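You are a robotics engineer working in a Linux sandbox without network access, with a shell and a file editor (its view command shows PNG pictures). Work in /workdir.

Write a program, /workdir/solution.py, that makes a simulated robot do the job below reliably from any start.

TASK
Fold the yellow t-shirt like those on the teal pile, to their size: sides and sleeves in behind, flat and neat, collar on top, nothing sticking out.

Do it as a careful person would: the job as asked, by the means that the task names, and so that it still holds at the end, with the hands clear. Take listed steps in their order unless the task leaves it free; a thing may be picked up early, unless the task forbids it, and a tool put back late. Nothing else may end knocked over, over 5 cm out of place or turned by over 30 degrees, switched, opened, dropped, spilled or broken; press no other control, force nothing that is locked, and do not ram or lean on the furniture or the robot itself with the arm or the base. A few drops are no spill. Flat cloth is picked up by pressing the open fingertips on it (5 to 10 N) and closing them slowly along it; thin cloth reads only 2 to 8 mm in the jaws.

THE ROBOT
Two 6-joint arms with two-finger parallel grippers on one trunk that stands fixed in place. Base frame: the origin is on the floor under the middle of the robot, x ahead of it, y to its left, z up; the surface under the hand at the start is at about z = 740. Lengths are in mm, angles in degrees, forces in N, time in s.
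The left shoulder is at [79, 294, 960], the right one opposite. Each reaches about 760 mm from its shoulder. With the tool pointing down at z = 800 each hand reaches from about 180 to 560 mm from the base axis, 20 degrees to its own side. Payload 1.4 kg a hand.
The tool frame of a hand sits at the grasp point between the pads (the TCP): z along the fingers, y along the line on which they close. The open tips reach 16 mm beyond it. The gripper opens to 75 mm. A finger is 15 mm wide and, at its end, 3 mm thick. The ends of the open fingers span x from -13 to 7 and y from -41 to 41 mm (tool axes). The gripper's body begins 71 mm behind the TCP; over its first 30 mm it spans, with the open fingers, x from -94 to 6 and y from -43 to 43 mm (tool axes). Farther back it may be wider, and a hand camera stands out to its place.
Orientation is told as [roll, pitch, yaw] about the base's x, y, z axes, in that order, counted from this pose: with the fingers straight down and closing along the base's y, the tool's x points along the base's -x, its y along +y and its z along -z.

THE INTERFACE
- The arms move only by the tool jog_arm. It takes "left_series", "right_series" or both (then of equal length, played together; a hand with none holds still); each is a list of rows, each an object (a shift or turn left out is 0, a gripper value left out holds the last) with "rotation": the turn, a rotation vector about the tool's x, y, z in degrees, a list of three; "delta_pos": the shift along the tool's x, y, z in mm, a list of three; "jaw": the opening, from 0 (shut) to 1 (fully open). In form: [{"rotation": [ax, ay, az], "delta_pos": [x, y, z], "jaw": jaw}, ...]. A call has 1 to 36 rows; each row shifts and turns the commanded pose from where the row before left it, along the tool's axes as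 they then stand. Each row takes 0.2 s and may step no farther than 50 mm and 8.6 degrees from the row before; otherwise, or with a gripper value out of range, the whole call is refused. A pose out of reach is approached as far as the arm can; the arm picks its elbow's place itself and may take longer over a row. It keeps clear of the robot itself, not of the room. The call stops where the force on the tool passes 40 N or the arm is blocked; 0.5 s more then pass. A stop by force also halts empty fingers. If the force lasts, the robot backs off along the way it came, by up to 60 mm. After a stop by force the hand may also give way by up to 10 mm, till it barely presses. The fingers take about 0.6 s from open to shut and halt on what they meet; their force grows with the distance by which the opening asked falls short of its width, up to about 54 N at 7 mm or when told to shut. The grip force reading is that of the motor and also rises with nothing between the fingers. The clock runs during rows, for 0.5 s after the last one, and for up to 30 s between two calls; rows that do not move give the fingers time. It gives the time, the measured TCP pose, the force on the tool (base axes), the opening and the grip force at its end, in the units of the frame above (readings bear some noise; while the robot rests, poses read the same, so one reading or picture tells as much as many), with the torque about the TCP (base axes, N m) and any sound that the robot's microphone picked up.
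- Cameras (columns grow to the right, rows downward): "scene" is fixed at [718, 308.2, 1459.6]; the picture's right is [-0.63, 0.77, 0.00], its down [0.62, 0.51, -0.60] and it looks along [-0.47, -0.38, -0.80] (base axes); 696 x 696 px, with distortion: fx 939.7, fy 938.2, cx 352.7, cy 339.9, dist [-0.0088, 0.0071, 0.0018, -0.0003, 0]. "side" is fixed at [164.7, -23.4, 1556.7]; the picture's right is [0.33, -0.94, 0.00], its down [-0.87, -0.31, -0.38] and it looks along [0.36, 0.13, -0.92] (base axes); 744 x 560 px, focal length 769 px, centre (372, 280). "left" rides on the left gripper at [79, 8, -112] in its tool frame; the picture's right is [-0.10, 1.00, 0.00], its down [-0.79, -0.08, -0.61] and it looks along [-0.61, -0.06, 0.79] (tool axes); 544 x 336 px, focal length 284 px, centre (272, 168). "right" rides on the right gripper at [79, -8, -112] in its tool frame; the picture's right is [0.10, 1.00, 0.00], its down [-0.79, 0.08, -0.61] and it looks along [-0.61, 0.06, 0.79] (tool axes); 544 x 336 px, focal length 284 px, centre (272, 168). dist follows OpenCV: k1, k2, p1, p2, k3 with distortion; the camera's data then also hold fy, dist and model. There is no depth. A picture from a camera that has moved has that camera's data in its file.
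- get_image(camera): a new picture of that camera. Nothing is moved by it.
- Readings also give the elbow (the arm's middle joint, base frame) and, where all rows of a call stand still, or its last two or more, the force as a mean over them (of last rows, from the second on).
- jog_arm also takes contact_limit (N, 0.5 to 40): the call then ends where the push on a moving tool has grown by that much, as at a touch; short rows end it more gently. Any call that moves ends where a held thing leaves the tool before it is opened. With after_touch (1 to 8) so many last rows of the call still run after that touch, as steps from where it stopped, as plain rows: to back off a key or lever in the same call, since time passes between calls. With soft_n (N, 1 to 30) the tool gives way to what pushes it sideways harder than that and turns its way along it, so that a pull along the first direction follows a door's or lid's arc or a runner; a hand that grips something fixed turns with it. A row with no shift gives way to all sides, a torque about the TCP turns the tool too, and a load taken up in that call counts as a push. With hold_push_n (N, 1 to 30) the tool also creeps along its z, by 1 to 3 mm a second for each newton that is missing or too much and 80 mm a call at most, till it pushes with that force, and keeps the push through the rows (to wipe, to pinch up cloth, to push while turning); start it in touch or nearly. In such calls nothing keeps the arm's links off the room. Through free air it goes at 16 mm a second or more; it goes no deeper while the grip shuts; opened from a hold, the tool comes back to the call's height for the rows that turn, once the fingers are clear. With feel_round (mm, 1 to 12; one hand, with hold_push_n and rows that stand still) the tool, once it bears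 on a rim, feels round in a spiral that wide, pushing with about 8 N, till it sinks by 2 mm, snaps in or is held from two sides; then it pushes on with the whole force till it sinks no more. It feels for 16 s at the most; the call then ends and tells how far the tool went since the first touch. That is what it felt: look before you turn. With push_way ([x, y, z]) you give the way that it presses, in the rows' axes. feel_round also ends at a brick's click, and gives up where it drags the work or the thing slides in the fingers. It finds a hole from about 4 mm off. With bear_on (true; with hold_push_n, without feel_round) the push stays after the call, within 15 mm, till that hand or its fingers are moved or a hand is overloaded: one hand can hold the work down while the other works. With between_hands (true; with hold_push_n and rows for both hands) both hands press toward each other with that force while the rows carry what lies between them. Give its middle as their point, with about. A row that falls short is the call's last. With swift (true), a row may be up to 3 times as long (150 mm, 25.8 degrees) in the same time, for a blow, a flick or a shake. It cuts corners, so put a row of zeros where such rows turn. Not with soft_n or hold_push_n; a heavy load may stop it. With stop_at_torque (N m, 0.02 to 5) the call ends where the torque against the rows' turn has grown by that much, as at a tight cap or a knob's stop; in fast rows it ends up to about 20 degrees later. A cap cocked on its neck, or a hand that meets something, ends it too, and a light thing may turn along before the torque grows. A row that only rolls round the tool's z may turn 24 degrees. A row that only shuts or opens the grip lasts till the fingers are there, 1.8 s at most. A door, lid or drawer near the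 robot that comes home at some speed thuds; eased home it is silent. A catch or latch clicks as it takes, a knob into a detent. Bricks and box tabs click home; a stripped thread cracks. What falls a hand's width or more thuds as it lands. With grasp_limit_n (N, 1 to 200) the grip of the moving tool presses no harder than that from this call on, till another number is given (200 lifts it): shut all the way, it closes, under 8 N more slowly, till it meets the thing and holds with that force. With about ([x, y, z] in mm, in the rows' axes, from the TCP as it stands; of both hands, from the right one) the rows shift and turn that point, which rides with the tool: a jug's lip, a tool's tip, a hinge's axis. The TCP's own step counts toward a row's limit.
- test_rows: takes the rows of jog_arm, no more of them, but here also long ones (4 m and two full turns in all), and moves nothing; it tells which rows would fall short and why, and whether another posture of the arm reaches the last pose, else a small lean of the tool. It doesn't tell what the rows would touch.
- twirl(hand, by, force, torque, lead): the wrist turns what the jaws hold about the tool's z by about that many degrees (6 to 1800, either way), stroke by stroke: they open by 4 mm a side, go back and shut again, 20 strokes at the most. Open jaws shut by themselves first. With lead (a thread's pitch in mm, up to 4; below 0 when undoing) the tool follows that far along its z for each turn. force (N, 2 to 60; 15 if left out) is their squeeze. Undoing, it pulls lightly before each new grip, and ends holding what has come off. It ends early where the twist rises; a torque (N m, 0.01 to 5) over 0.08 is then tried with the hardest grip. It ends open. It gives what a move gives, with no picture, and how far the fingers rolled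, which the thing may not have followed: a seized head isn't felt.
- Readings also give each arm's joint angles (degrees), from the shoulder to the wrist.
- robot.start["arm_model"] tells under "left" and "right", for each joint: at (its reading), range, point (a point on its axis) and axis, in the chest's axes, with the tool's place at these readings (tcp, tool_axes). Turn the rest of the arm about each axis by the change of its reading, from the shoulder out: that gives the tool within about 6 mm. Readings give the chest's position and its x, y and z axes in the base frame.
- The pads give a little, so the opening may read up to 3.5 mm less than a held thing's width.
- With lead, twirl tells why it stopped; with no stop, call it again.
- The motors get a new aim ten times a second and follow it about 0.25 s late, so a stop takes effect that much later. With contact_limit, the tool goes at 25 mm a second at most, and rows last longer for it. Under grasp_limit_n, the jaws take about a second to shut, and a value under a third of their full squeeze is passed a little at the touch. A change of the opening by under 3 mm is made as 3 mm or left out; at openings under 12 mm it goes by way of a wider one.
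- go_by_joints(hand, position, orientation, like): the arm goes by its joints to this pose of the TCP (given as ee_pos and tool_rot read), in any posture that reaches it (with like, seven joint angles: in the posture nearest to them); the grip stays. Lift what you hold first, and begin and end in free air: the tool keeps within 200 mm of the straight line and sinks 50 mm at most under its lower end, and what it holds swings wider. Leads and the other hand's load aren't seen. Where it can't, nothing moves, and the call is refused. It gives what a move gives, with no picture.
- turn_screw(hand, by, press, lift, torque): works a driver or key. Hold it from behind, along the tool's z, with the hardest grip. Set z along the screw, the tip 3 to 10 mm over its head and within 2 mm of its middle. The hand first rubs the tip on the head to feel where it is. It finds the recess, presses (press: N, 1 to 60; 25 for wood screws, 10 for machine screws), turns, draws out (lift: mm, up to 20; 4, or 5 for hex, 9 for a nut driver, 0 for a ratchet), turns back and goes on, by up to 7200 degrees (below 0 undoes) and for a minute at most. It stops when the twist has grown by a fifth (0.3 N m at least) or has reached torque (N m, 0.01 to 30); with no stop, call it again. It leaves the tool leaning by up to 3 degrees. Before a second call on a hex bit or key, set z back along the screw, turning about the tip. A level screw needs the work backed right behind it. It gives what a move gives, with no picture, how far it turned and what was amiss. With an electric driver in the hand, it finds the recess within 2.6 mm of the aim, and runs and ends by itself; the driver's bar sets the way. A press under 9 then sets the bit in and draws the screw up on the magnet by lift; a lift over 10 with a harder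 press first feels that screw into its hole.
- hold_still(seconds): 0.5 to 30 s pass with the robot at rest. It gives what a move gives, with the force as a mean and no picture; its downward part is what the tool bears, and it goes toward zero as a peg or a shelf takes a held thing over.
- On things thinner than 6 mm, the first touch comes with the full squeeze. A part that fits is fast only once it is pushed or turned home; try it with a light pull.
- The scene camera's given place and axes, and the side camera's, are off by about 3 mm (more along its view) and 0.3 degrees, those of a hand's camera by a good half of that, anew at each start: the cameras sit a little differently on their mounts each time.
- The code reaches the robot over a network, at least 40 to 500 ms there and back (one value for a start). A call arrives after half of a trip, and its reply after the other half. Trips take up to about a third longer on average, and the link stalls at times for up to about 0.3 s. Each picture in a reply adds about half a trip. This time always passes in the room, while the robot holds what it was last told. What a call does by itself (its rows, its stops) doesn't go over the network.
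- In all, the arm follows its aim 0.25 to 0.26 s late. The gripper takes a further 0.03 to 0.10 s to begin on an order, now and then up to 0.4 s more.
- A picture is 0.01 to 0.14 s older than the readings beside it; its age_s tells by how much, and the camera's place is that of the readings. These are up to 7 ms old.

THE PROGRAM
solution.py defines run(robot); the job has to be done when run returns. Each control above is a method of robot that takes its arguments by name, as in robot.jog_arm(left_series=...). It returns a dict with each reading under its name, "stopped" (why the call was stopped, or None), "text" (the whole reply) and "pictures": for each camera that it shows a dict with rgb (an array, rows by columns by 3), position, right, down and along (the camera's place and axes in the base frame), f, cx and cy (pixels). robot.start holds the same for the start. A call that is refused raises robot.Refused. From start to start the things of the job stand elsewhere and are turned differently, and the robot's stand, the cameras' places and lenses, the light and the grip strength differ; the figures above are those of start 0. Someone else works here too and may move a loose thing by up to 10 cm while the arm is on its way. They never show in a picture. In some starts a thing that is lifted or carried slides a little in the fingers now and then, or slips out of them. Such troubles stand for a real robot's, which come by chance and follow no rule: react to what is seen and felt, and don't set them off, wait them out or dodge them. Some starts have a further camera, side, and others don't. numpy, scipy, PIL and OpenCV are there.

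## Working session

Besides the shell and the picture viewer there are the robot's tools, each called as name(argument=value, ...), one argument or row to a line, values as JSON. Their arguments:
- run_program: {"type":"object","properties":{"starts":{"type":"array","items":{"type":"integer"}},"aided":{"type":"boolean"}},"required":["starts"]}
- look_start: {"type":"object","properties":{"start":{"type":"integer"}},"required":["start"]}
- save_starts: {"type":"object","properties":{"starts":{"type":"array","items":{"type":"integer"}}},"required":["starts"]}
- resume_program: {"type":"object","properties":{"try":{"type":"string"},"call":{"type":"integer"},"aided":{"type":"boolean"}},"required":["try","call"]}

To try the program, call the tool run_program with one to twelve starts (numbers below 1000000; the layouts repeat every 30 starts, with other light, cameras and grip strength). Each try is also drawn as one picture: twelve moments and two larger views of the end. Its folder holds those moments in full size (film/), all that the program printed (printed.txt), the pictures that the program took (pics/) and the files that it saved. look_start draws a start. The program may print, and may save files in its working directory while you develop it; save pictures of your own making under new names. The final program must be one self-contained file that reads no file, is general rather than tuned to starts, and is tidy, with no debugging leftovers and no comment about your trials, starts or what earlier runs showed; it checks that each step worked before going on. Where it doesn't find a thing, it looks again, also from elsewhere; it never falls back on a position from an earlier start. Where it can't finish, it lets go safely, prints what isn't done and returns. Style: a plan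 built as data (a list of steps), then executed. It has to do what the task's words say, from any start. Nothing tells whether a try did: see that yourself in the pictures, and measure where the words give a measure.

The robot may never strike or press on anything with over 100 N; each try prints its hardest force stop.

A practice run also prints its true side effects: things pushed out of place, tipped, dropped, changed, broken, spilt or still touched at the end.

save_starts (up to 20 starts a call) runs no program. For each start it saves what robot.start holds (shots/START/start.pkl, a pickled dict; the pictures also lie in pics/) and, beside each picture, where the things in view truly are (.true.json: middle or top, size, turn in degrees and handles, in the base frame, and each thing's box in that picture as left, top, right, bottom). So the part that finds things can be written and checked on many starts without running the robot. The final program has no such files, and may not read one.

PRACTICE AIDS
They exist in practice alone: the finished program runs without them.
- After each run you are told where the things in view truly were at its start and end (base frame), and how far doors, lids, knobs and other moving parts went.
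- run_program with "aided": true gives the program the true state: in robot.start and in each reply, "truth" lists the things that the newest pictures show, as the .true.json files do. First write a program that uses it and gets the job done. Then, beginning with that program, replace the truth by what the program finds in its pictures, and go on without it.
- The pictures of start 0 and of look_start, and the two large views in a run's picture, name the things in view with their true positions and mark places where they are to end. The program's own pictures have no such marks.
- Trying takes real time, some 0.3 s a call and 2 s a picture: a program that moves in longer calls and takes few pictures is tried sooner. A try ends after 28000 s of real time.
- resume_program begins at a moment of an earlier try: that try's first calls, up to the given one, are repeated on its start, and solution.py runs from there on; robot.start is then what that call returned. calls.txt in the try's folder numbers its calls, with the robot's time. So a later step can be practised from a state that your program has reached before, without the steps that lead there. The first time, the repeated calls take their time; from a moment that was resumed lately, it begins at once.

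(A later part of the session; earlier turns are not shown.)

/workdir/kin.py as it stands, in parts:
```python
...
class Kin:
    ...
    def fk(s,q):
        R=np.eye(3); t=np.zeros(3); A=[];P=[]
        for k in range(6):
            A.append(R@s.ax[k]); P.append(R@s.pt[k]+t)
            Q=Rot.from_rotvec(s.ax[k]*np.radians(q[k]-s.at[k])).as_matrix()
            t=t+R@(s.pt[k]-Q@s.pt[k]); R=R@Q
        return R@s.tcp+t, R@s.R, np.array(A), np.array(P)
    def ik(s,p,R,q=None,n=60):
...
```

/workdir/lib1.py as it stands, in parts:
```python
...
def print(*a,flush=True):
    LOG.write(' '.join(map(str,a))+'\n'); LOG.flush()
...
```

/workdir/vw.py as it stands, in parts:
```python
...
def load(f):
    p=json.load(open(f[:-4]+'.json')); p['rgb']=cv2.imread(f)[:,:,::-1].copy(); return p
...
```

View /workdir/view/z.png

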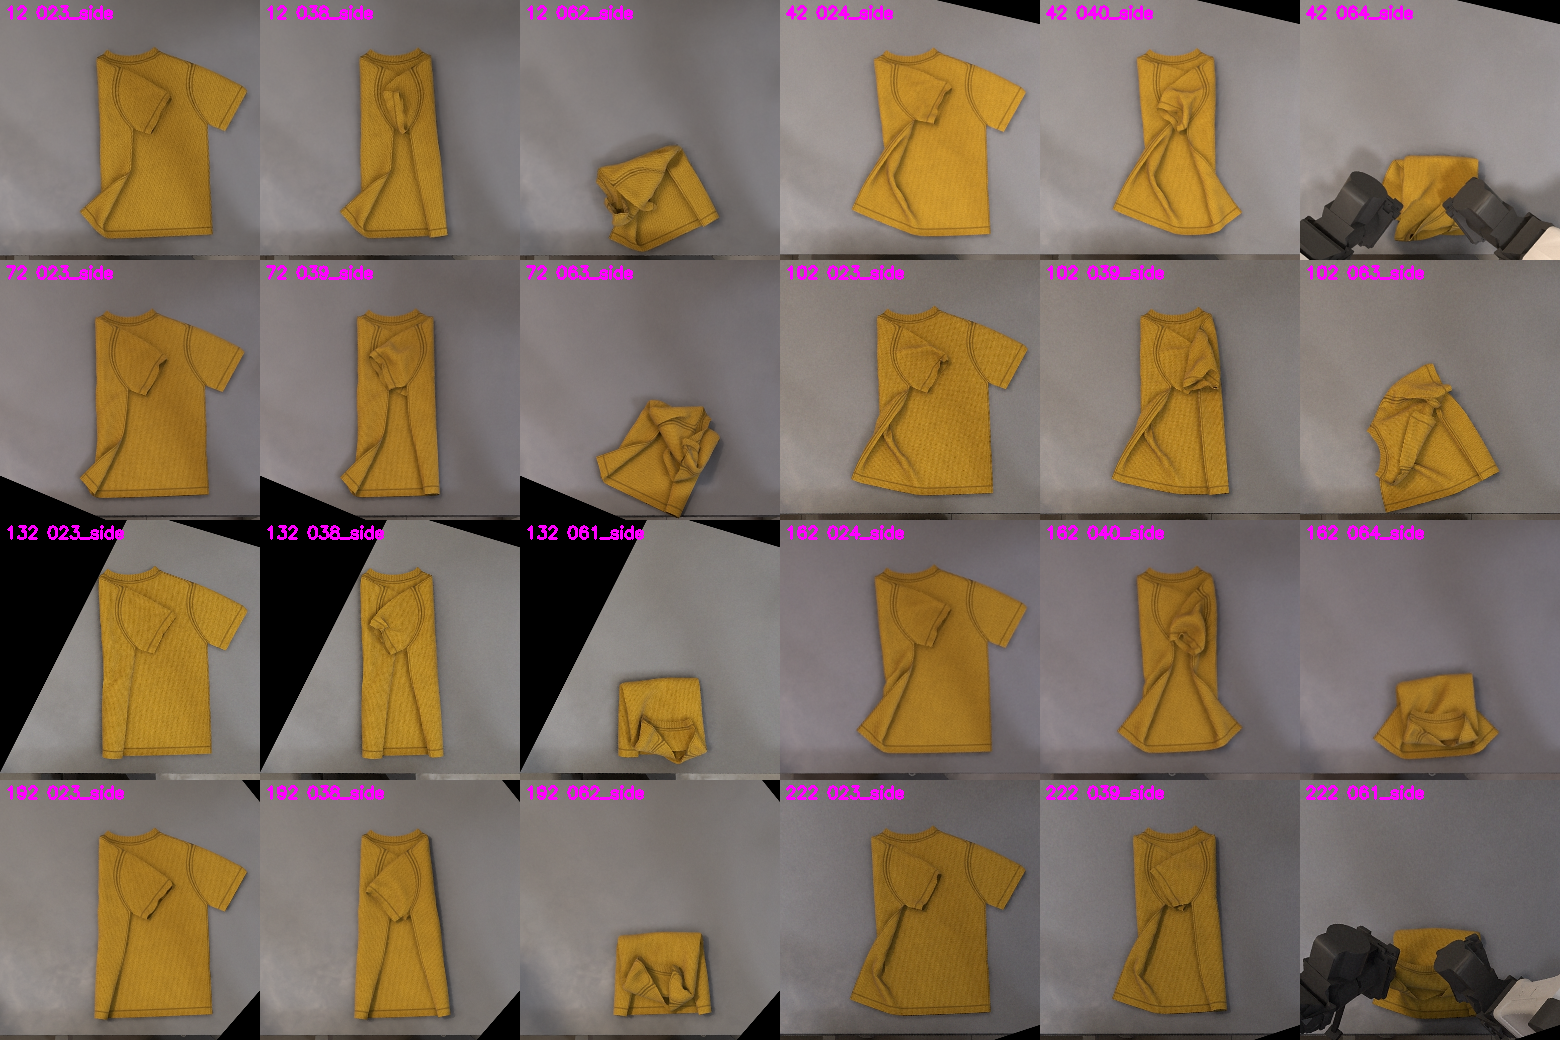

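```bash
cd /workdir && cat > fitk.py <<'E'
import pickle,numpy as np
from kin import *
st=pickle.load(open('shots/10/start.pkl','rb')); K=Kin(st['arm_model']['left'])
rec=pickle.load(open('runs/009_start10/rec.pkl','rb'))
np.set_printoptions(precision=2,suppress=True,linewidth=200)
for tag,c,r in rec:
    if tag not in('cal','hover','up'): continue
    p,R=c['left']; q=np.array(r['left_joint angles'])[[0,1,3,4,5,6]]
    qc,e=K.ik(p-R@[0,0,16.],R,q)
    pp,RR,A,P=K.fk(q); J=np.vstack([np.cross(A,pp-P).T/1000,A.T])
    w=np.r_[r['left_wrist_force'],r['left_moment']]; tau=J.T@w
    print(tag,p,'dq',(q-qc),'tau',tau,'F',w[:3],'fkerr',pp-r['left_ee_pos'])
E
python3 fitk.py; grep -n "cal\|hover" runs/009_start10/log.txt | cut -c1-220 | head -24
```

```text
hover [330. 290. 760.] dq [ 0.08 -0.34 -0.29  0.14 -0.3   0.38] tau [-0.14 -0.05  0.81  0.72  0.09 -0.09] F [-2.6  0.8  2.1] fkerr [0.1  0.06 0.12]
cal [330. 290. 745.] dq [-0.02 -0.38 -0.16  0.44 -0.3   0.28] tau [-0.23 -0.33 -0.21  0.02  0.11 -0.08] F [0.2 1.  1.2] fkerr [-0.38  0.37  0.15]
cal [330. 290. 738.] dq [-0.12 -0.3  -0.2   0.41 -0.3   0.28] tau [-0.12  0.17  0.83  0.6   0.06 -0.01] F [-2.2  0.5  1.2] fkerr [-0.22  0.24 -0.01]
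cal [330. 290. 731.] dq [-0.02 -1.26 -0.3   1.37 -0.3   0.38] tau [-0.16 -1.04  0.07  0.61 -0.03  0.02] F [-1.7  0.5  5.4] fkerr [-0.37  0.18 -0.02]
cal [330. 290. 724.] dq [ 0.08 -2.45 -0.45  2.6  -0.3   0.38] tau [-0.17 -2.27 -0.27  1.   -0.08 -0.02] F [-2.4  0.7 10.8] fkerr [ 0.09 -0.31  0.1 ]
cal [330. 290. 717.] dq [-0.02 -3.56 -0.56  3.92 -0.3   0.28] tau [-0.21 -3.66 -0.68  1.42 -0.14 -0.  ] F [-3.1  0.8 16.9] fkerr [-0.09  0.05 -0.16]
cal [330. 290. 724.] dq [-0.02 -2.35 -0.55  2.7  -0.3   0.28] tau [-0.12 -2.48 -0.67  0.82 -0.06  0.01] F [-1.5  0.4 11. ] fkerr [ 0.09 -0.06  0.04]
cal [330. 290. 731.] dq [-0.02 -1.26 -0.4   1.47 -0.3   0.28] tau [-0.11 -1.52 -0.72  0.28 -0.02 -0.02] F [0.1 0.4 6.1] fkerr [0.07 0.35 0.07]
cal [330. 290. 745.] dq [-0.12  0.12  0.24 -0.16 -0.3   0.08] tau [ 0.17  0.3   0.46  0.19 -0.11  0.03] F [-1.  -0.6 -0.5] fkerr [ 0.22 -0.04  0.05]
cal [330. 290. 760.] dq [-0.22  0.06  0.41 -0.26 -0.3  -0.12] tau [ 0.05  0.21  0.19  0.02 -0.06  0.02] F [-0.3 -0.2 -0.7] fkerr [-0.08  0.2   0.24]
up [330. 290. 850.] dq [-0.12 -0.04  0.93 -0.58 -0.3  -0.02] tau [ 0.03  0.59  0.37 -0.2  -0.01  0.03] F [ 0.2 -0.2 -2.6] fkerr [ 0.18 -0.21  0.39]
hover [400. 300. 760.] dq [ 0.33 -0.28 -0.5   0.39 -0.1   0.03] tau [-0.23  0.06  1.09  0.95  0.14 -0.15] F [-3.5  0.8  1.9] fkerr [0.11 0.04 0.33]
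cal [400. 300. 745.] dq [ 0.23 -0.14 -0.43  0.27 -0.1   0.03] tau [-0.08  0.13  0.14  0.07  0.02 -0.04] F [-0.2  0.3 -0.2] fkerr [ 0.46  0.12 -0.14]
cal [400. 300. 738.] dq [ 0.14 -0.24 -0.36  0.3  -0.1   0.03] tau [ 0.11 -0.07 -0.04  0.03 -0.06  0.  ] F [ 0.1 -0.3  0.3] fkerr [0.64 0.4  0.1 ]
cal [400. 300. 731.] dq [ 0.14 -1.16 -0.44  1.31 -0.1   0.03] tau [-0.1  -0.98  0.19  0.65 -0.03 -0.09] F [-2.2  0.4  4.3] fkerr [-0.08  0.29  0.35]
cal [400. 300. 724.] dq [ 0.24 -2.01 -0.58  2.39 -0.1   0.03] tau [-0.1  -1.86 -0.09  0.82 -0.13 -0.07] F [-2.7  0.3  7.2] fkerr [-0.48  0.08 -0.24]
cal [400. 300. 717.] dq [ 0.14 -2.97 -0.78  3.46 -0.2  -0.07] tau [-0.31 -3.3  -0.59  1.13 -0.17 -0.06] F [-3.3  0.8 12. ] fkerr [ 0.27 -0.01  0.23]
cal [400. 300. 724.] dq [ 0.14 -2.01 -0.68  2.49 -0.3  -0.07] tau [-0.28 -2.15 -0.41  0.73 -0.05 -0.06] F [-2.1  0.8  7.8] fkerr [-0.19 -0.12  0.16]
cal [400. 300. 731.] dq [ 0.24 -1.06 -0.64  1.51 -0.3  -0.07] tau [-0.07 -0.81  0.25  0.63 -0.07 -0.04] F [-2.1  0.2  3.8] fkerr [ 0.23 -0.31  0.42]
cal [400. 300. 745.] dq [ 0.14  0.86 -0.33  0.27 -0.3  -0.07] tau [-0.11  0.6   0.16 -0.17  0.06  0.01] F [ 0.4  0.3 -2.1] fkerr [-0.12 -0.43 -0.21]
cal [400. 300. 760.] dq [ 0.14  0.71 -0.2  -0.11 -0.3   0.03] tau [-0.04 -0.02 -0.02 -0.02  0.01 -0.04] F [0.  0.2 0. ] fkerr [ 0.07 -0.12 -0.08]
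up [400. 300. 850.] dq [ 0.24  0.52  0.16 -0.18 -0.2   0.03] tau [-0.07  0.23  0.33  0.09  0.01 -0.03] F [-0.8  0.2 -0.7] fkerr [-0.03  0.24  0.2 ]
hover [640. 235. 760.] dq [  0.23 -11.69   0.8    8.52   3.25   7.36] tau [ 0.05  0.54  0.98  1.25 -0.01  0.18] F [-5.5  0.4 -0.2] fkerr [ 0.2  -0.47  0.53]
cal [640. 235. 745.] dq [  0.13 -12.4    8.49   6.44   2.75   7.26] tau [0.13 0.9  0.6  0.23 0.03 0.05] F [-0.7 -0.2 -1.5] fkerr [-0.04  0.09 -0.06]
cal [640. 235. 738.] dq [  0.13 -14.15   8.52   5.46   2.75   7.16] tau [-0.44 -1.38 -2.19 -2.2   0.13 -0.29] F [ 9.4 -0.2  0.5] fkerr [ 0.   -0.52  0.25]
cal [640. 235. 731.] dq [  0.13 -15.08  10.01   4.6    2.75   7.26] tau [-0.39 -0.79 -1.19 -1.12  0.11 -0.15] F [4.9 0.2 0.4] fkerr [-0.19  0.12  0.12]
cal [640. 235. 724.] dq [  0.13 -15.84  11.45   3.92   2.75   7.26] tau [-0.19 -0.63 -0.88 -0.78  0.06 -0.1 ] F [3.4 0.  0.4] fkerr [0.05 0.03 0.39]
cal [640. 235. 717.] dq [  0.13 -16.4   13.1    3.03   2.75   7.26] tau [-0.06  0.26  0.57  0.59  0.04  0.11] F [-2.5  0.3  0.2] fkerr [0.13 0.34 0.13]
cal [640. 235. 724.] dq [  0.13 -16.14  12.85   2.92   2.75   7.16] tau [ 0.19  0.64  0.62  0.41 -0.    0.12] F [-1.7 -0.3 -0.8] fkerr [-0.09 -0.21  0.15]
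cal [640. 235. 731.] dq [  0.13 -15.78  10.6    3.91   2.75   7.16] tau [ 0.94  0.73  1.1   1.03 -0.26  0.2 ] F [-4.5 -1.3 -0.4] fkerr [-0.2  -0.57 -0.17]
cal [640. 235. 745.] dq [  0.14 -14.64   7.88   5.59   2.75   7.16] tau [ 0.58  0.62  1.12  1.22 -0.18  0.23] F [-5.1 -0.6 -0.1] fkerr [-0.37 -0.16 -0.46]
cal [640. 235. 760.] dq [  0.13 -10.79   7.79   8.32   2.85   7.16] tau [-0.08  0.36 -0.05 -0.35  0.04 -0.  ] F [ 1.9 -0.1 -1. ] fkerr [-0.29 -0.32 -0.43]
up [640. 235. 850.] dq [0.02 4.13 0.   4.39 2.82 6.94] tau [-0.28  0.25 -0.22 -0.54  0.15 -0.09] F [ 2.4  0.3 -1.1] fkerr [-0.17  0.36 -0.04]
58:[3 21s t=18.6] hover l cmd=[330. 290. 760.] tip=[332.6 288.2 762.2] rot=[-0.3, -0.5, 0.3] F=[-2.6, 0.8, 2.1] w=29.9 g=0.0 
59:[4 22s t=19.9] cal l cmd=[330. 290. 745.] tip=[331.1 288.5 747.2] rot=[-0.3, -0.2, 0.3] F=[0.2, 1.0, 1.2] w=29.9 g=0.1 
60:[5 22s t=21.2] cal l cmd=[330. 290. 738.] tip=[331.1 289.1 740.1] rot=[-0.3, -0.1, 0.4] F=[-2.2, 0.5, 1.2] w=29.9 g=0.0 
61:[6 23s t=22.6] cal l cmd=[330. 290. 731.] tip=[331.6 288.6 738.2] rot=[-0.3, -0.3, 0.3] F=[-1.7, 0.5, 5.4] w=29.9 g=0.1 
62:[7 24s t=23.9] cal l cmd=[330. 290. 724.] tip=[331.6 288.6 737.5] rot=[-0.3, -0.2, 0.3] F=[-2.4, 0.7, 10.8] w=29.6 g=0.1 
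63:[8 25s t=25.2] cal l cmd=[330. 290. 717.] tip=[331.5 288.8 736.8] rot=[-0.3, -0.2, 0.3] F=[-3.1, 0.8, 16.9] w=29.6 g=0.0 
64:[9 26s t=26.5] cal l cmd=[330. 290. 724.] tip=[331.6 288.9 737.4] rot=[-0.3, -0.2, 0.3] F=[-1.5, 0.4, 11.0] w=29.9 g=0.0 
65:[10 26s t=27.8] cal l cmd=[330. 290. 731.] tip=[331.5 288.5 738.4] rot=[-0.3, -0.2, 0.3] F=[0.1, 0.4, 6.1] w=29.9 g=0.0 
66:[11 27s t=29.1] cal l cmd=[330. 290. 745.] tip=[328.1 289.6 743.8] rot=[-0.3, 0.3, 0.2] F=[-1.0, -0.6, -0.5] w=29.9 g=0.0 
67:[12 28s t=30.5] cal l cmd=[330. 290. 760.] tip=[327.9 290.  758.4] rot=[-0.3, 0.2, 0.1] F=[-0.3, -0.2, -0.7] w=29.9 g=0.0 
69:[14 30s t=33.9] hover l cmd=[400. 300. 760.] tip=[402.7 297.8 763. ] rot=[-0.3, -0.3, 29.7] F=[-3.5, 0.8, 1.9] w=29.9 g=0.0 
70:[15 31s t=35.2] cal l cmd=[400. 300. 745.] tip=[402.  298.3 747.3] rot=[-0.2, -0.2, 29.8] F=[-0.2, 0.3, -0.2] w=29.9 g=0.0 
71:[16 31s t=36.5] cal l cmd=[400. 300. 738.] tip=[401.6 298.6 740.4] rot=[-0.2, -0.1, 29.8] F=[0.1, -0.3, 0.3] w=29.9 g=0.1 
72:[17 32s t=37.9] cal l cmd=[400. 300. 731.] tip=[402.1 298.7 739.2] rot=[-0.2, -0.2, 29.8] F=[-2.2, 0.4, 4.3] w=29.9 g=0.0 
73:[18 33s t=39.2] cal l cmd=[400. 300. 724.] tip=[402.2 298.3 738.6] rot=[-0.3, -0.2, 29.8] F=[-2.7, 0.3, 7.2] w=29.6 g=0.1 
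74:[19 34s t=40.5] cal l cmd=[400. 300. 717.] tip=[402.2 298.7 737.8] rot=[-0.3, -0.1, 29.8] F=[-3.3, 0.8, 12.0] w=29.6 g=0.0 
75:[20 35s t=41.8] cal l cmd=[400. 300. 724.] tip=[402.2 298.5 738.6] rot=[-0.3, -0.1, 29.8] F=[-2.1, 0.8, 7.8] w=29.6 g=0.0 
76:[21 35s t=43.1] cal l cmd=[400. 300. 731.] tip=[401.9 298.1 739.3] rot=[-0.3, 0.0, 29.8] F=[-2.1, 0.2, 3.8] w=29.6 g=0.1 
77:[22 36s t=44.5] cal l cmd=[400. 300. 745.] tip=[398.1 298.6 741.6] rot=[0.1, 0.8, 29.9] F=[0.4, 0.3, -2.1] w=29.9 g=0.1 
78:[23 38s t=45.8] cal l cmd=[400. 300. 760.] tip=[399.4 298.3 756.7] rot=[0.0, 0.5, 29.8] F=[0.0, 0.2, 0.0] w=29.9 g=0.0 
80:[25 41s t=50.2] hover l cmd=[640. 235. 760.] tip=[626.3 240.7 858.3] rot=[-0.5, -31.4, -57.7] F=[-5.5, 0.4, -0.2] w=29.9 g=0.0 
81:[26 43s t=51.5] cal l cmd=[640. 235. 745.] tip=[610.3 239.9 813.5] rot=[-5.3, -29.0, -55.5] F=[-0.7, -0.2, -1.5] w=29.9 g=0.1 
82:[27 44s t=52.8] cal l cmd=[640. 235. 738.] tip=[619.5 240.4 823.1] rot=[-2.7, -30.6, -56.8] F=[9.4, -0.2, 0.5] w=29.9 g=0.1 
83:[28 44s t=54.1] cal l cmd=[640. 235. 731.] tip=[620.4 239.7 818.2] rot=[-2.4, -30.7, -57.0] F=[4.9, 0.2, 0.4] w=29.9 g=0.0 
```

```bash
cd /workdir && cat > lib2.py <<'E'
import time, pickle
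import numpy as np, cv2
from scipy.spatial.transform import Rotation as Rot
R0=np.diag([-1.,1,-1]); UP=np.array([0,0,1.]); TZ=740.; TIP=np.array([0,0,16.]); X=np.array([1.,0,0]); Y=np.array([0,1.,0])
SG={'left':1,'right':-1}; OTHER={'left':'right','right':'left'}
LOG=open('log.txt','w')
def print(*a,flush=True):
    LOG.write(' '.join(map(str,a))+'\n'); LOG.flush()
def rpy(r,p,y): return Rot.from_euler('xyz',[r,p,y],degrees=True).as_matrix()@R0
def rot(ax,deg): return Rot.from_rotvec(np.asarray(ax,float)/np.linalg.norm(ax)*deg,degrees=True).as_matrix()
def unit(v): v=np.asarray(v,float); return v/np.linalg.norm(v)
def hd(a): return np.array([np.cos(np.radians(a)),np.sin(np.radians(a)),0])
def ang(v): return float(np.degrees(np.arctan2(v[1],v[0])))
def pose(yaw,tilt=0,roll=0):
    """roll>0: fingers point to the tool's left (+y at yaw 0)"""
    return rot(UP,yaw)@rot(X,roll)@rot(Y,-tilt)@R0
def project(p, P):
    d=np.asarray(P,float)-np.asarray(p['position'])
    z=d@np.asarray(p['along']); x=d@np.asarray(p['right'])/z; y=d@np.asarray(p['down'])/z
    if p.get('dist') is not None:
        k1,k2,p1,p2,k3=p['dist']; r2=x*x+y*y; k=1+k1*r2+k2*r2*r2+k3*r2**3
        x,y=x*k+2*p1*x*y+p2*(r2+2*x*x), y*k+p1*(r2+2*y*y)+2*p2*x*y
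    return p['f']*x+p['cx'], p.get('fy',p['f'])*y+p['cy'], z
def yellow(rgb):
    f=rgb.astype(np.float32); return (np.minimum(f[...,0],1.35*f[...,1])-f[...,2])/(f.sum(-1)+25)
class Kin:
    STIFF=np.array([70,65,70,14,10,10.])
    def __init__(s,m,chest):
        i=[0,1,3,4,5,6]
        s.at=np.array(m['at'])[i]; s.ax=np.array(m['axis'])[i]; s.pt=np.array(m['point'])[i]+chest; s.rg=np.array(m['range'])[i]
        s.ax/=np.linalg.norm(s.ax,axis=1)[:,None]
        s.R=np.array(m['tool_axes']).T; s.tcp=np.array(m['tcp'])+chest+s.R@TIP
    def fk(s,q):
        R=np.eye(3); t=np.zeros(3); A=[];P=[]
        for k,Q in enumerate(Rot.from_rotvec(s.ax*np.radians(q-s.at)[:,None]).as_matrix()):
            A.append(R@s.ax[k]); P.append(R@s.pt[k]+t)
            t=t+R@(s.pt[k]-Q@s.pt[k]); R=R@Q
        p=R@s.tcp+t; A=np.array(A)
        return p,R@s.R,np.cross(A,p-np.array(P)).T,A.T
    def ik(s,p,R):
        q=s.at.copy()
        for _ in range(60):
            pp,RR,Jp,Jr=s.fk(q)
            e=np.r_[p-pp,200*Rot.from_matrix(R@RR.T).as_rotvec()]
            if np.linalg.norm(e)<0.1: break
            J=np.vstack([Jp,200*Jr])
            d=np.degrees(J.T@np.linalg.solve(J@J.T+25*np.eye(6),e))
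            q=np.clip(q+d*min(1,20/np.abs(d).max()),s.rg[:,0],s.rg[:,1])
        return q,np.linalg.norm(e)
    def pressed(s,p,R,F):
        q,_=s.ik(p,R); p0,Ra,Jp,_=s.fk(q)
        p1,Rb,_,_=s.fk(q+np.degrees(Jp.T@(-UP*F)/1000/s.STIFF))
        return p+p1-p0,Rb@Ra.T@R
class Bot:
    """positions are fingertip positions"""
    def __init__(s,robot):
        s.r=robot; s.last=robot.start; s.t0=time.time(); s.n=0
        s.R={h:s.ori(h) for h in SG}
        s.p={h:s.tip(h) for h in SG}
        s.kin={h:Kin(robot.start['arm_model'][h],np.array(robot.start['chest position'])) for h in SG} if 'arm_model' in robot.start else None
        s.truth=robot.start.get('truth'); s.rec=[]
    def ori(s,h): return rpy(*s.last[h+'_tool_rot'])
    def tip(s,h): return np.array(s.last[h+'_ee_pos'],float)+s.ori(h)@TIP
    def log(s,tag,hs):
        r=s.last
        for h in hs:
            print(f"[{s.n} {time.time()-s.t0:.0f}s t={r['time']:.1f}] {tag} {h[0]} cmd={np.round(s.p[h])} tip={np.round(s.tip(h),1)} rot={r[h+'_tool_rot']} F={r[h+'_wrist_force']} w={r[h+'_gripper_width']} g={r[h+'_grip_force']}",r['stopped'] or '',flush=True)
        ex=[l for l in r['text'].split('\n') if l.split(':')[0] not in r and not l.startswith(('left_','right_'))]
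        if ex: print('  !!',ex)
        s.rec.append((tag,{h:(s.p[h].copy(),s.R[h].copy()) for h in SG},{k:v for k,v in r.items() if k not in('pictures','truth')}))
        pickle.dump(s.rec,open('rec.pkl','wb'))
    def rows(s,p0,Ra,ps):
        rows=[]
        for p,R,j in ps:
            d=(p-R@TIP)-(p0-Ra@TIP)
            row={'delta_pos':[float(v) for v in Ra.T@d],'rotation':[float(v) for v in Rot.from_matrix(Ra.T@R).as_rotvec(degrees=True)]}
            if j is not None: row['jaw']=float(j)/75
            rows.append(row); p0,Ra=p,R
        return rows
    def path(s,paths,tag='',**kw):
        n=len(next(iter(paths.values())))
        for a in range(0,n,36):
            args={}
            for h,ps in paths.items():
                args[h+'_series']=s.rows(s.p[h],s.R[h],ps[a:a+36]); s.p[h],s.R[h],_=ps[a:a+36][-1]
            s.last=s.r.jog_arm(**args,**kw); s.n+=1; s.log(tag,paths)
        return s.last
    def dense(s,ways,step=44,jaw=None,rest=0):
        n=len(next(iter(ways.values()))); ps={h:[] for h in ways}; cur={h:(s.p[h],s.R[h]) for h in ways}
        for i in range(n):
            m=1; tg={h:(np.array(w[i][0],float),cur[h][1] if w[i][1] is None else w[i][1]) for h,w in ways.items()}
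            js={h:w[i][2] if len(w[i])>2 else jaw for h,w in ways.items()}
            for h,(p,R) in tg.items():
                m=max(m,int(np.ceil(np.linalg.norm(p-cur[h][0])/step)),int(np.ceil(np.degrees(Rot.from_matrix(cur[h][1].T@R).magnitude())/8.3)))
            for h,(p,R) in tg.items():
                p0,Ra=cur[h]; v=Rot.from_matrix(Ra.T@R).as_rotvec()
                ps[h]+=[(p0+(p-p0)*k/m, Ra@Rot.from_rotvec(v*k/m).as_matrix(),js[h]) for k in range(1,m+1)]
            cur=tg
        for h in ps: ps[h]+=[ps[h][-1]]*rest
        return ps
    def via(s,ways,step=44,jaw=None,tag='',rest=0,**kw): return s.path(s.dense(ways,step,jaw,rest),tag,**kw)
    def test(s,ways,jaw=20):
        return s.r.test_rows(**{h+'_series':s.rows(s.p[h],s.R[h],[(np.array(p,float),R,jaw) for p,R in w]) for h,w in ways.items()})['text'].replace('\n',' | ')
    def move(s,tg,**kw): return s.via({h:[v] for h,v in tg.items()},**kw)
    def still(s,hs,n,jaw=None,tag='',**kw): return s.path({h:[(s.p[h],s.R[h],jaw)]*n for h in hs},tag,**kw)
    def pic(s,cam):
        r=s.r.get_image(camera=cam); s.n+=1
        if r.get('truth'):
            s.truth=r['truth']
            for t in r['truth']:
                if 'yellow' in t['name'] and cam=='side': print(f"[{s.n}] pic {cam}",{k:t[k] for k in t if k not in('name','box','corners')},flush=True)
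        return r['pictures'][cam]
    def park(s,hs):
        s.via({h:[(np.r_[s.p[h][:2],max(s.p[h][2],830)],None),([260,SG[h]*480,930],rpy(0,0,SG[h]*30))] for h in hs},tag='park')
        for h in hs:
            if np.linalg.norm(s.tip(h)-s.p[h])>9 or Rot.from_matrix(s.ori(h).T@s.R[h]).magnitude()>0.04:
                print('RESYNC',h); s.p[h]=s.tip(h); s.R[h]=s.ori(h)
    def shirt(s):
        t=[t for t in s.truth if 'yellow' in t['name']][0]
        c=np.array(t['own_corners'])[:,:2]; o=(c[0]+c[1])/2; v=unit((c[1]-c[0])+(c[2]-c[3]))
        return np.r_[o,TZ],np.array([v[1],-v[0],0]),np.r_[v,0]
VAR={}
E
cat > e5.py <<'E'
def run(robot):
    b=Bot(robot)
    b.move({'left':([480,200,850],pose(-20,10)),'right':([280,-100,850],pose(30,10))},jaw=30,tag='ready')
    for H,y0 in ((240,0),(270,0),(240,-40),(270,-40)):
      for y1,t1,y2,t2,r2 in ((0,0,0,0,25),(45,15,-45,0,0),(45,15,-20,0,20),(45,25,-20,0,20),(25,12,-25,0,20)):
        W={'left':[],'right':[]}
        for f in (0,0.25,0.5,0.75,1):
            th=np.pi*f
            W['left'].append(([H+263,y0+95+121*np.cos(th),745+100*np.sin(th)+15*f],pose(32-64*f,8+18*f)))
            W['right'].append(([H+12,y0+92+48*np.cos(th),745+40*np.sin(th)+10*f],pose(y1+(y2-y1)*f,t1+(t2-t1)*f,r2*f)))
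        print('SIDE',H,y0,y1,t1,y2,t2,r2,[[round(b.kin[h].ik(np.array(p),R)[0][2]) for p,R in W[h]] for h in W],b.test(W)[:400])
    b.move({h:([400,SG[h]*200,850],pose(-SG[h]*60,25)) for h in SG},jaw=30,tag='ready')
    for H in (220,250):
      for y1,t1,y2,t2,r2 in ((45,32,135,30,0),(45,32,120,30,0),(45,32,110,30,10),(60,35,120,30,10),(60,35,100,30,15),(45,32,90,30,15),(45,32,90,20,15),(45,32,135,15,0)):
        W={h:[] for h in SG}
        for f in (0,0.25,0.5,0.75,1):
            th=np.pi*f
            for h in SG: W[h].append(([H+190+178*np.cos(th),SG[h]*78,742+150*np.sin(th)+20*f],pose(-SG[h]*(y1+(y2-y1)*f),t1+(t2-t1)*f,SG[h]*r2*f)))
        print('HALF',H,y1,t1,y2,t2,r2,[round(b.kin['left'].ik(np.array(p),R)[0][2]) for p,R in W['left']],b.test(W)[:400])
    b.park(SG)
    for P,yaw,tilt in (([500,300,0],0,12),([590,200,0],-45,32)):
        R=pose(yaw,tilt); P=np.array(P,float)
        b.via({'left':[(P+UP*850-X*60,R),(P+UP*760,R)]},jaw=30,tag='hover')
        b.move({'left':(P+UP*739,R)},tag='touch',rest=2)
        for F in (3,7,10,7,0):
            b.move({'left':b.kin['left'].pressed(P+UP*739,R,F)},tag='F%d'%F,rest=2,step=12)
        b.move({'left':(P+UP*850-X*60,R)},tag='up')
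E
cat lib2.py e5.py > solution.py; python3 -c "
import pickle,numpy as np
exec(open('lib2.py').read().replace('def print','def print_'))
st=pickle.load(open('shots/10/start.pkl','rb')); K=Kin(st['arm_model']['left'],np.array(st['chest position']))
for P,y,t in (([330,290,739],0,0),([500,300,739],0,12),([590,200,739],-45,32),([610,78,739],-45,32),([610,78,739],-60,35)):
    p,R=K.pressed(np.array(P,float),pose(y,t),7); print(np.round(p-P,1),np.round(Rot.from_matrix(R@pose(y,t).T).as_rotvec(degrees=True),1),np.round(K.ik(np.array(P,float),pose(y,t))[0]),np.round(K.ik(p,R)[0]))
print(pose(-90,0,20)[:,2])
"; rm -f log.txt
```

```text
[-5.8  0.4 -9. ] [ 0.1  1.  -0. ] [  2.  30. 124.  26.  90.   2.] [  2.  32. 124.  25.  90.   2.]
[-20.8  -0.  -23.2] [-0.   4.2 -0. ] [-0. 48. 88. 31. 90. -0.] [-0. 51. 89. 32. 90. -0.]
[-33.7   8.2 -39.5] [2.1 7.  0.5] [  7.  56.  77.  21.  71. -34.] [  7.  59.  79.  23.  72. -34.]
[-34.2  15.1 -47.9] [3.4 7.3 0.4] [ 19.  67.  55.  28.  77. -22.] [ 19.  71.  57.  31.  78. -22.]
[-32.6  15.7 -48. ] [3.8 7.  0.7] [ 17.  69.  52.  31.  67. -37.] [ 17.  72.  54.  34.  69. -37.]
[ 3.42020143e-01  7.59437276e-17 -9.39692621e-01]
```

run_program(
  starts=[10],
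  aided=true,
)

```text
start 10: the program ran to its end; ended at 42 s after 55 calls; force stops 0; side effects: none; picture: runs/010_start10/film.png
truly, at the start (base frame, mm): yellow t-shirt middle [504.0, -48.0, 742.0], its own corners (two of the hem, then the upper outer ends) [[300.0, -200.0, 742.0], [298.0, 102.0, 742.0], [604.0, 183.0, 743.0], [606.0, -278.0, 743.0]], the middle of its top edge [684.0, -47.0, 742.0], 100% lying open; folded teal t-shirt middle [452.0, -461.0, 770.0], turned -88.0 degrees; folded teal t-shirt middle [458.0, -456.0, 750.0], turned -91.0 degrees
truly, at the end (base frame, mm): yellow t-shirt middle [504.0, -48.0, 742.0], its own corners (two of the hem, then the upper outer ends) [[300.0, -200.0, 742.0], [298.0, 102.0, 742.0], [604.0, 183.0, 743.0], [606.0, -278.0, 743.0]], the middle of its top edge [684.0, -47.0, 742.0], 100% lying open; folded teal t-shirt middle [452.0, -461.0, 770.0], turned -88.0 degrees; folded teal t-shirt middle [458.0, -456.0, 750.0], turned -91.0 degrees; glazed lid middle [414.0, 495.0, 758.0], turned 0.0 degrees
```

```bash
cd /workdir && cut -c1-330 runs/010_start10/log.txt
```

```text
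[1 1s t=1.8] ready l cmd=[480. 200. 850.] tip=[477.7 198.6 851.3] rot=[0.2, -10.0, -20.0] F=[-5.8, 0.3, -0.7] w=29.9 g=0.1 
[1 1s t=1.8] ready r cmd=[ 280. -100.  850.] tip=[281.2 -99.1 852.9] rot=[0.3, -10.3, 29.5] F=[0.6, 0.3, -0.7] w=29.9 g=0.0 
SIDE 240 0 0 0 0 0 25 [[77, 75, 66, 60, 68], [56, 73, 92, 109, 119]] every row is in reach
SIDE 240 0 45 15 -45 0 0 [[77, 75, 66, 60, 68], [77, 73, 81, 93, 103]] left hand would fall short: row 5 (row 5: the arm would meet the other arm; short by 3.0 mm and 1.0 degrees; another posture of the arm reaches the last pose) | right hand would fall short: row 1, 2, 3, 4, 5 (row 1: the arm would meet the robot's body; short 
SIDE 240 0 45 15 -20 0 20 [[77, 75, 66, 60, 68], [77, 79, 93, 109, 122]] right hand would fall short: row 1, 2 (row 1: the arm would meet the robot's body; short by 29.0 mm and 2.0 degrees; another posture of the arm reaches the last pose)
SIDE 240 0 45 25 -20 0 20 [[77, 75, 66, 60, 68], [93, 90, 98, 111, 122]] right hand would fall short: row 1, 2 (row 1: the arm would meet the robot's body; short by 78.0 mm and 6.0 degrees; another posture of the arm reaches the last pose)
SIDE 240 0 25 12 -25 0 20 [[77, 75, 66, 60, 68], [70, 78, 94, 111, 124]] right hand would fall short: row 1 (row 1: the arm would meet the robot's body; short by 37.0 mm and 1.0 degrees; another posture of the arm reaches the last pose)
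SIDE 270 0 0 0 0 0 25 [[63, 61, 51, 43, 54], [46, 66, 86, 103, 113]] every row is in reach
SIDE 270 0 45 15 -45 0 0 [[63, 61, 51, 43, 54], [71, 67, 75, 87, 97]] every row is in reach
SIDE 270 0 45 15 -20 0 20 [[63, 61, 51, 43, 54], [71, 73, 87, 104, 117]] every row is in reach
SIDE 270 0 45 25 -20 0 20 [[63, 61, 51, 43, 54], [89, 85, 93, 106, 117]] every row is in reach
SIDE 270 0 25 12 -25 0 20 [[63, 61, 51, 43, 54], [64, 72, 88, 106, 119]] every row is in reach
SIDE 240 -40 0 0 0 0 25 [[74, 69, 56, 44, 54], [74, 87, 103, 117, 126]] every row is in reach
SIDE 240 -40 45 15 -45 0 0 [[74, 69, 56, 44, 54], [91, 88, 94, 104, 112]] left hand would fall short: row 5 (row 5: the arm would meet the other arm; short by 34.0 mm and 8.0 degrees; another posture of the arm reaches the last pose) | right hand would fall short: row 1, 2, 3, 4, 5 (row 1: the arm would meet the robot's body; sh
SIDE 240 -40 45 15 -20 0 20 [[74, 69, 56, 44, 54], [91, 92, 104, 118, 130]] right hand would fall short: row 1, 2 (row 1: the arm would meet the robot's body; short by 25.0 mm and 2.0 degrees; another posture of the arm reaches the last pose)
SIDE 240 -40 45 25 -20 0 20 [[74, 69, 56, 44, 54], [105, 102, 108, 120, 130]] right hand would fall short: row 1, 2 (row 1: the arm would meet the robot's body; short by 67.0 mm and 6.0 degrees; another posture of the arm reaches the last pose)
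SIDE 240 -40 25 12 -25 0 20 [[74, 69, 56, 44, 54], [86, 91, 105, 120, 132]] right hand would fall short: row 1 (row 1: the arm would meet the robot's body; short by 33.0 mm and 1.0 degrees; another posture of the arm reaches the last pose)
SIDE 270 -40 0 0 0 0 25 [[59, 55, 36, 17, 34], [67, 80, 97, 111, 120]] left hand would fall short: row 3, 4 (row 3: the arm would meet the other arm; short by 27.0 mm and 5.0 degrees; another posture of the arm reaches the last pose)
SIDE 270 -40 45 15 -45 0 0 [[59, 55, 36, 17, 34], [86, 82, 88, 98, 107]] left hand would fall short: row 4 (row 4: the arm would meet the other arm; short by 17.0 mm and 3.0 degrees; another posture of the arm reaches the last pose)
SIDE 270 -40 45 15 -20 0 20 [[59, 55, 36, 17, 34], [86, 87, 98, 112, 124]] left hand would fall short: row 4 (row 4: the arm can't take that pose from this posture; short by 22.0 mm and 4.0 degrees; another posture of the arm reaches the last pose)
SIDE 270 -40 45 25 -20 0 20 [[59, 55, 36, 17, 34], [101, 97, 103, 114, 124]] left hand would fall short: row 4 (row 4: the arm can't take that pose from this posture; short by 12.0 mm and 2.0 degrees; another posture of the arm reaches the last pose)
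SIDE 270 -40 25 12 -25 0 20 [[59, 55, 36, 17, 34], [80, 86, 99, 114, 126]] left hand would fall short: row 4 (row 4: the arm can't take that pose from this posture; short by 20.0 mm and 4.0 degrees; another posture of the arm reaches the last pose)
[2 10s t=8.1] ready l cmd=[400. 200. 850.] tip=[398.5 200.6 848.6] rot=[-0.4, -24.3, -59.5] F=[3.2, -1.1, -0.8] w=29.9 g=0.1 
[2 10s t=8.1] ready r cmd=[ 400. -200.  850.] tip=[ 400.  -200.9  851.6] rot=[-0.3, -25.0, 60.1] F=[-4.8, 1.5, -2.3] w=29.9 g=0.0 
HALF 220 45 32 135 30 0 [67, 69, 93, 120, 131] every row is in reach
HALF 220 45 32 120 30 0 [67, 71, 96, 124, 138] every row is in reach
HALF 220 45 32 110 30 10 [67, 75, 104, 134, 152] every row is in reach
HALF 220 60 35 120 30 10 [65, 71, 100, 131, 148] left hand would fall short: row 5 (row 5: the arm would meet the robot's body; short by 4.0 mm and 0.0 degrees; no clear posture reaches the last pose from here; it does with the tool turned by [8.0, 11.0, -7.0] degrees about the base axes)
HALF 220 60 35 100 30 15 [65, 76, 107, 138, 158] left hand would fall short: row 5 (row 5: the arm would meet the robot's body; short by 7.0 mm and 1.0 degrees; no clear posture reaches the last pose from here; it does with the tool turned by [4.0, 12.0, -7.0] degrees about the base axes) | right hand would fall short: row 5 (ro
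HALF 220 45 32 90 30 15 [67, 78, 108, 139, 159] every row is in reach
HALF 220 45 32 90 20 15 [67, 74, 103, 132, 150] every row is in reach
HALF 220 45 32 135 15 0 [67, 63, 87, 116, 132] left hand would fall short: row 5 (row 5: the arm would meet the other arm; short by 52.0 mm and 11.0 degrees; no clear posture reaches the last pose from here; it does with the tool turned by [10.0, 10.0, -4.0] degrees about the base axes) | right hand would fall short: row 5 (row 
HALF 250 45 32 135 30 0 [50, 54, 83, 113, 125] every row is in reach
HALF 250 45 32 120 30 0 [50, 57, 88, 118, 131] every row is in reach
HALF 250 45 32 110 30 10 [50, 62, 96, 128, 146] every row is in reach
HALF 250 60 35 120 30 10 [47, 57, 92, 124, 142] every row is in reach
HALF 250 60 35 100 30 15 [47, 63, 99, 133, 153] every row is in reach
HALF 250 45 32 90 30 15 [50, 66, 101, 134, 154] every row is in reach
HALF 250 45 32 90 20 15 [50, 61, 95, 127, 146] every row is in reach
HALF 250 45 32 135 15 0 [50, 45, 77, 110, 126] left hand would fall short: row 5 (row 5: the arm would meet the other arm; short by 34.0 mm and 7.0 degrees; another posture of the arm reaches the last pose)
[3 18s t=14.8] park l cmd=[260. 480. 930.] tip=[259.7 477.2 928.1] rot=[-0.4, -0.5, 29.5] F=[0.5, 0.2, 0.3] w=29.9 g=0.0 
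[3 18s t=14.8] park r cmd=[ 260. -480.  930.] tip=[ 259.9 -480.3  929.6] rot=[0.4, 0.0, -29.4] F=[-2.1, 3.8, -2.2] w=29.9 g=0.1 
[4 19s t=17.5] hover l cmd=[500. 300. 760.] tip=[501.4 299.8 762. ] rot=[-0.3, -12.4, 0.3] F=[-6.5, -0.3, 0.1] w=29.9 g=0.0 
[5 20s t=18.8] touch l cmd=[500. 300. 739.] tip=[502.7 299.4 743.4] rot=[-0.3, -12.4, 0.3] F=[0.5, 0.7, 1.4] w=29.9 g=0.0 
[6 21s t=20.4] F3 l cmd=[491. 300. 729.] tip=[502.5 298.9 742.6] rot=[-0.2, -12.6, 0.1] F=[-2.6, 0.1, 2.7] w=29.9 g=0.1 
[7 22s t=21.9] F7 l cmd=[479. 300. 716.] tip=[502.  299.9 741.4] rot=[-0.3, -12.5, 0.2] F=[0.3, 0.1, 8.4] w=29.9 g=0.1 
[8 22s t=23.4] F10 l cmd=[470. 300. 706.] tip=[501.7 299.7 740.4] rot=[-0.2, -12.3, 0.2] F=[-0.4, 0.1, 12.3] w=29.9 g=0.1 
[9 24s t=24.9] F7 l cmd=[479. 300. 716.] tip=[501.9 299.9 741.2] rot=[-0.3, -12.3, 0.2] F=[-0.4, -0.4, 9.0] w=29.9 g=0.0 
[10 25s t=26.6] F0 l cmd=[500. 300. 739.] tip=[502.  300.3 743.2] rot=[-0.2, -12.2, 0.2] F=[-2.1, 0.9, 0.5] w=29.9 g=0.0 
[11 25s t=27.9] up l cmd=[440. 300. 850.] tip=[441.3 300.1 847.4] rot=[-0.2, -11.7, 0.1] F=[4.1, 0.2, -0.4] w=29.9 g=0.1 
[12 26s t=30.5] hover l cmd=[590. 200. 760.] tip=[587.7 197.8 761.3] rot=[0.2, -32.1, -44.9] F=[-5.7, 0.8, 0.7] w=29.9 g=0.1 
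[13 28s t=31.8] touch l cmd=[590. 200. 739.] tip=[589.1 198.1 750.9] rot=[0.2, -32.0, -44.8] F=[-4.8, 1.2, 5.3] w=29.6 g=0.1 
[14 28s t=33.3] F3 l cmd=[576. 203. 722.] tip=[588.6 198.3 749.5] rot=[0.0, -31.9, -44.8] F=[-1.2, -0.6, 8.2] w=29.6 g=0.0 
[15 30s t=35.0] F7 l cmd=[556. 208. 699.] tip=[588.1 198.5 748.1] rot=[-0.2, -31.8, -44.8] F=[-1.1, -0.2, 12.8] w=29.6 g=0.1 
[16 30s t=36.6] F10 l cmd=[541. 212. 684.] tip=[587.4 198.5 746.6] rot=[-0.2, -31.6, -44.7] F=[-3.2, 0.0, 15.2] w=29.4 g=0.0 
[17 32s t=38.1] F7 l cmd=[556. 208. 699.] tip=[588.  198.4 748. ] rot=[-0.3, -31.7, -44.7] F=[-3.7, 0.4, 13.1] w=29.4 g=0.0 
[18 33s t=40.2] F0 l cmd=[590. 200. 739.] tip=[589.  196.9 751.6] rot=[-0.3, -32.3, -44.8] F=[-1.9, 0.3, 3.9] w=29.6 g=0.0 
[19 34s t=41.5] up l cmd=[530. 200. 850.] tip=[530.1 198.1 848.5] rot=[0.1, -32.3, -45.2] F=[5.0, 0.5, -0.6] w=29.9 g=0.1 
```

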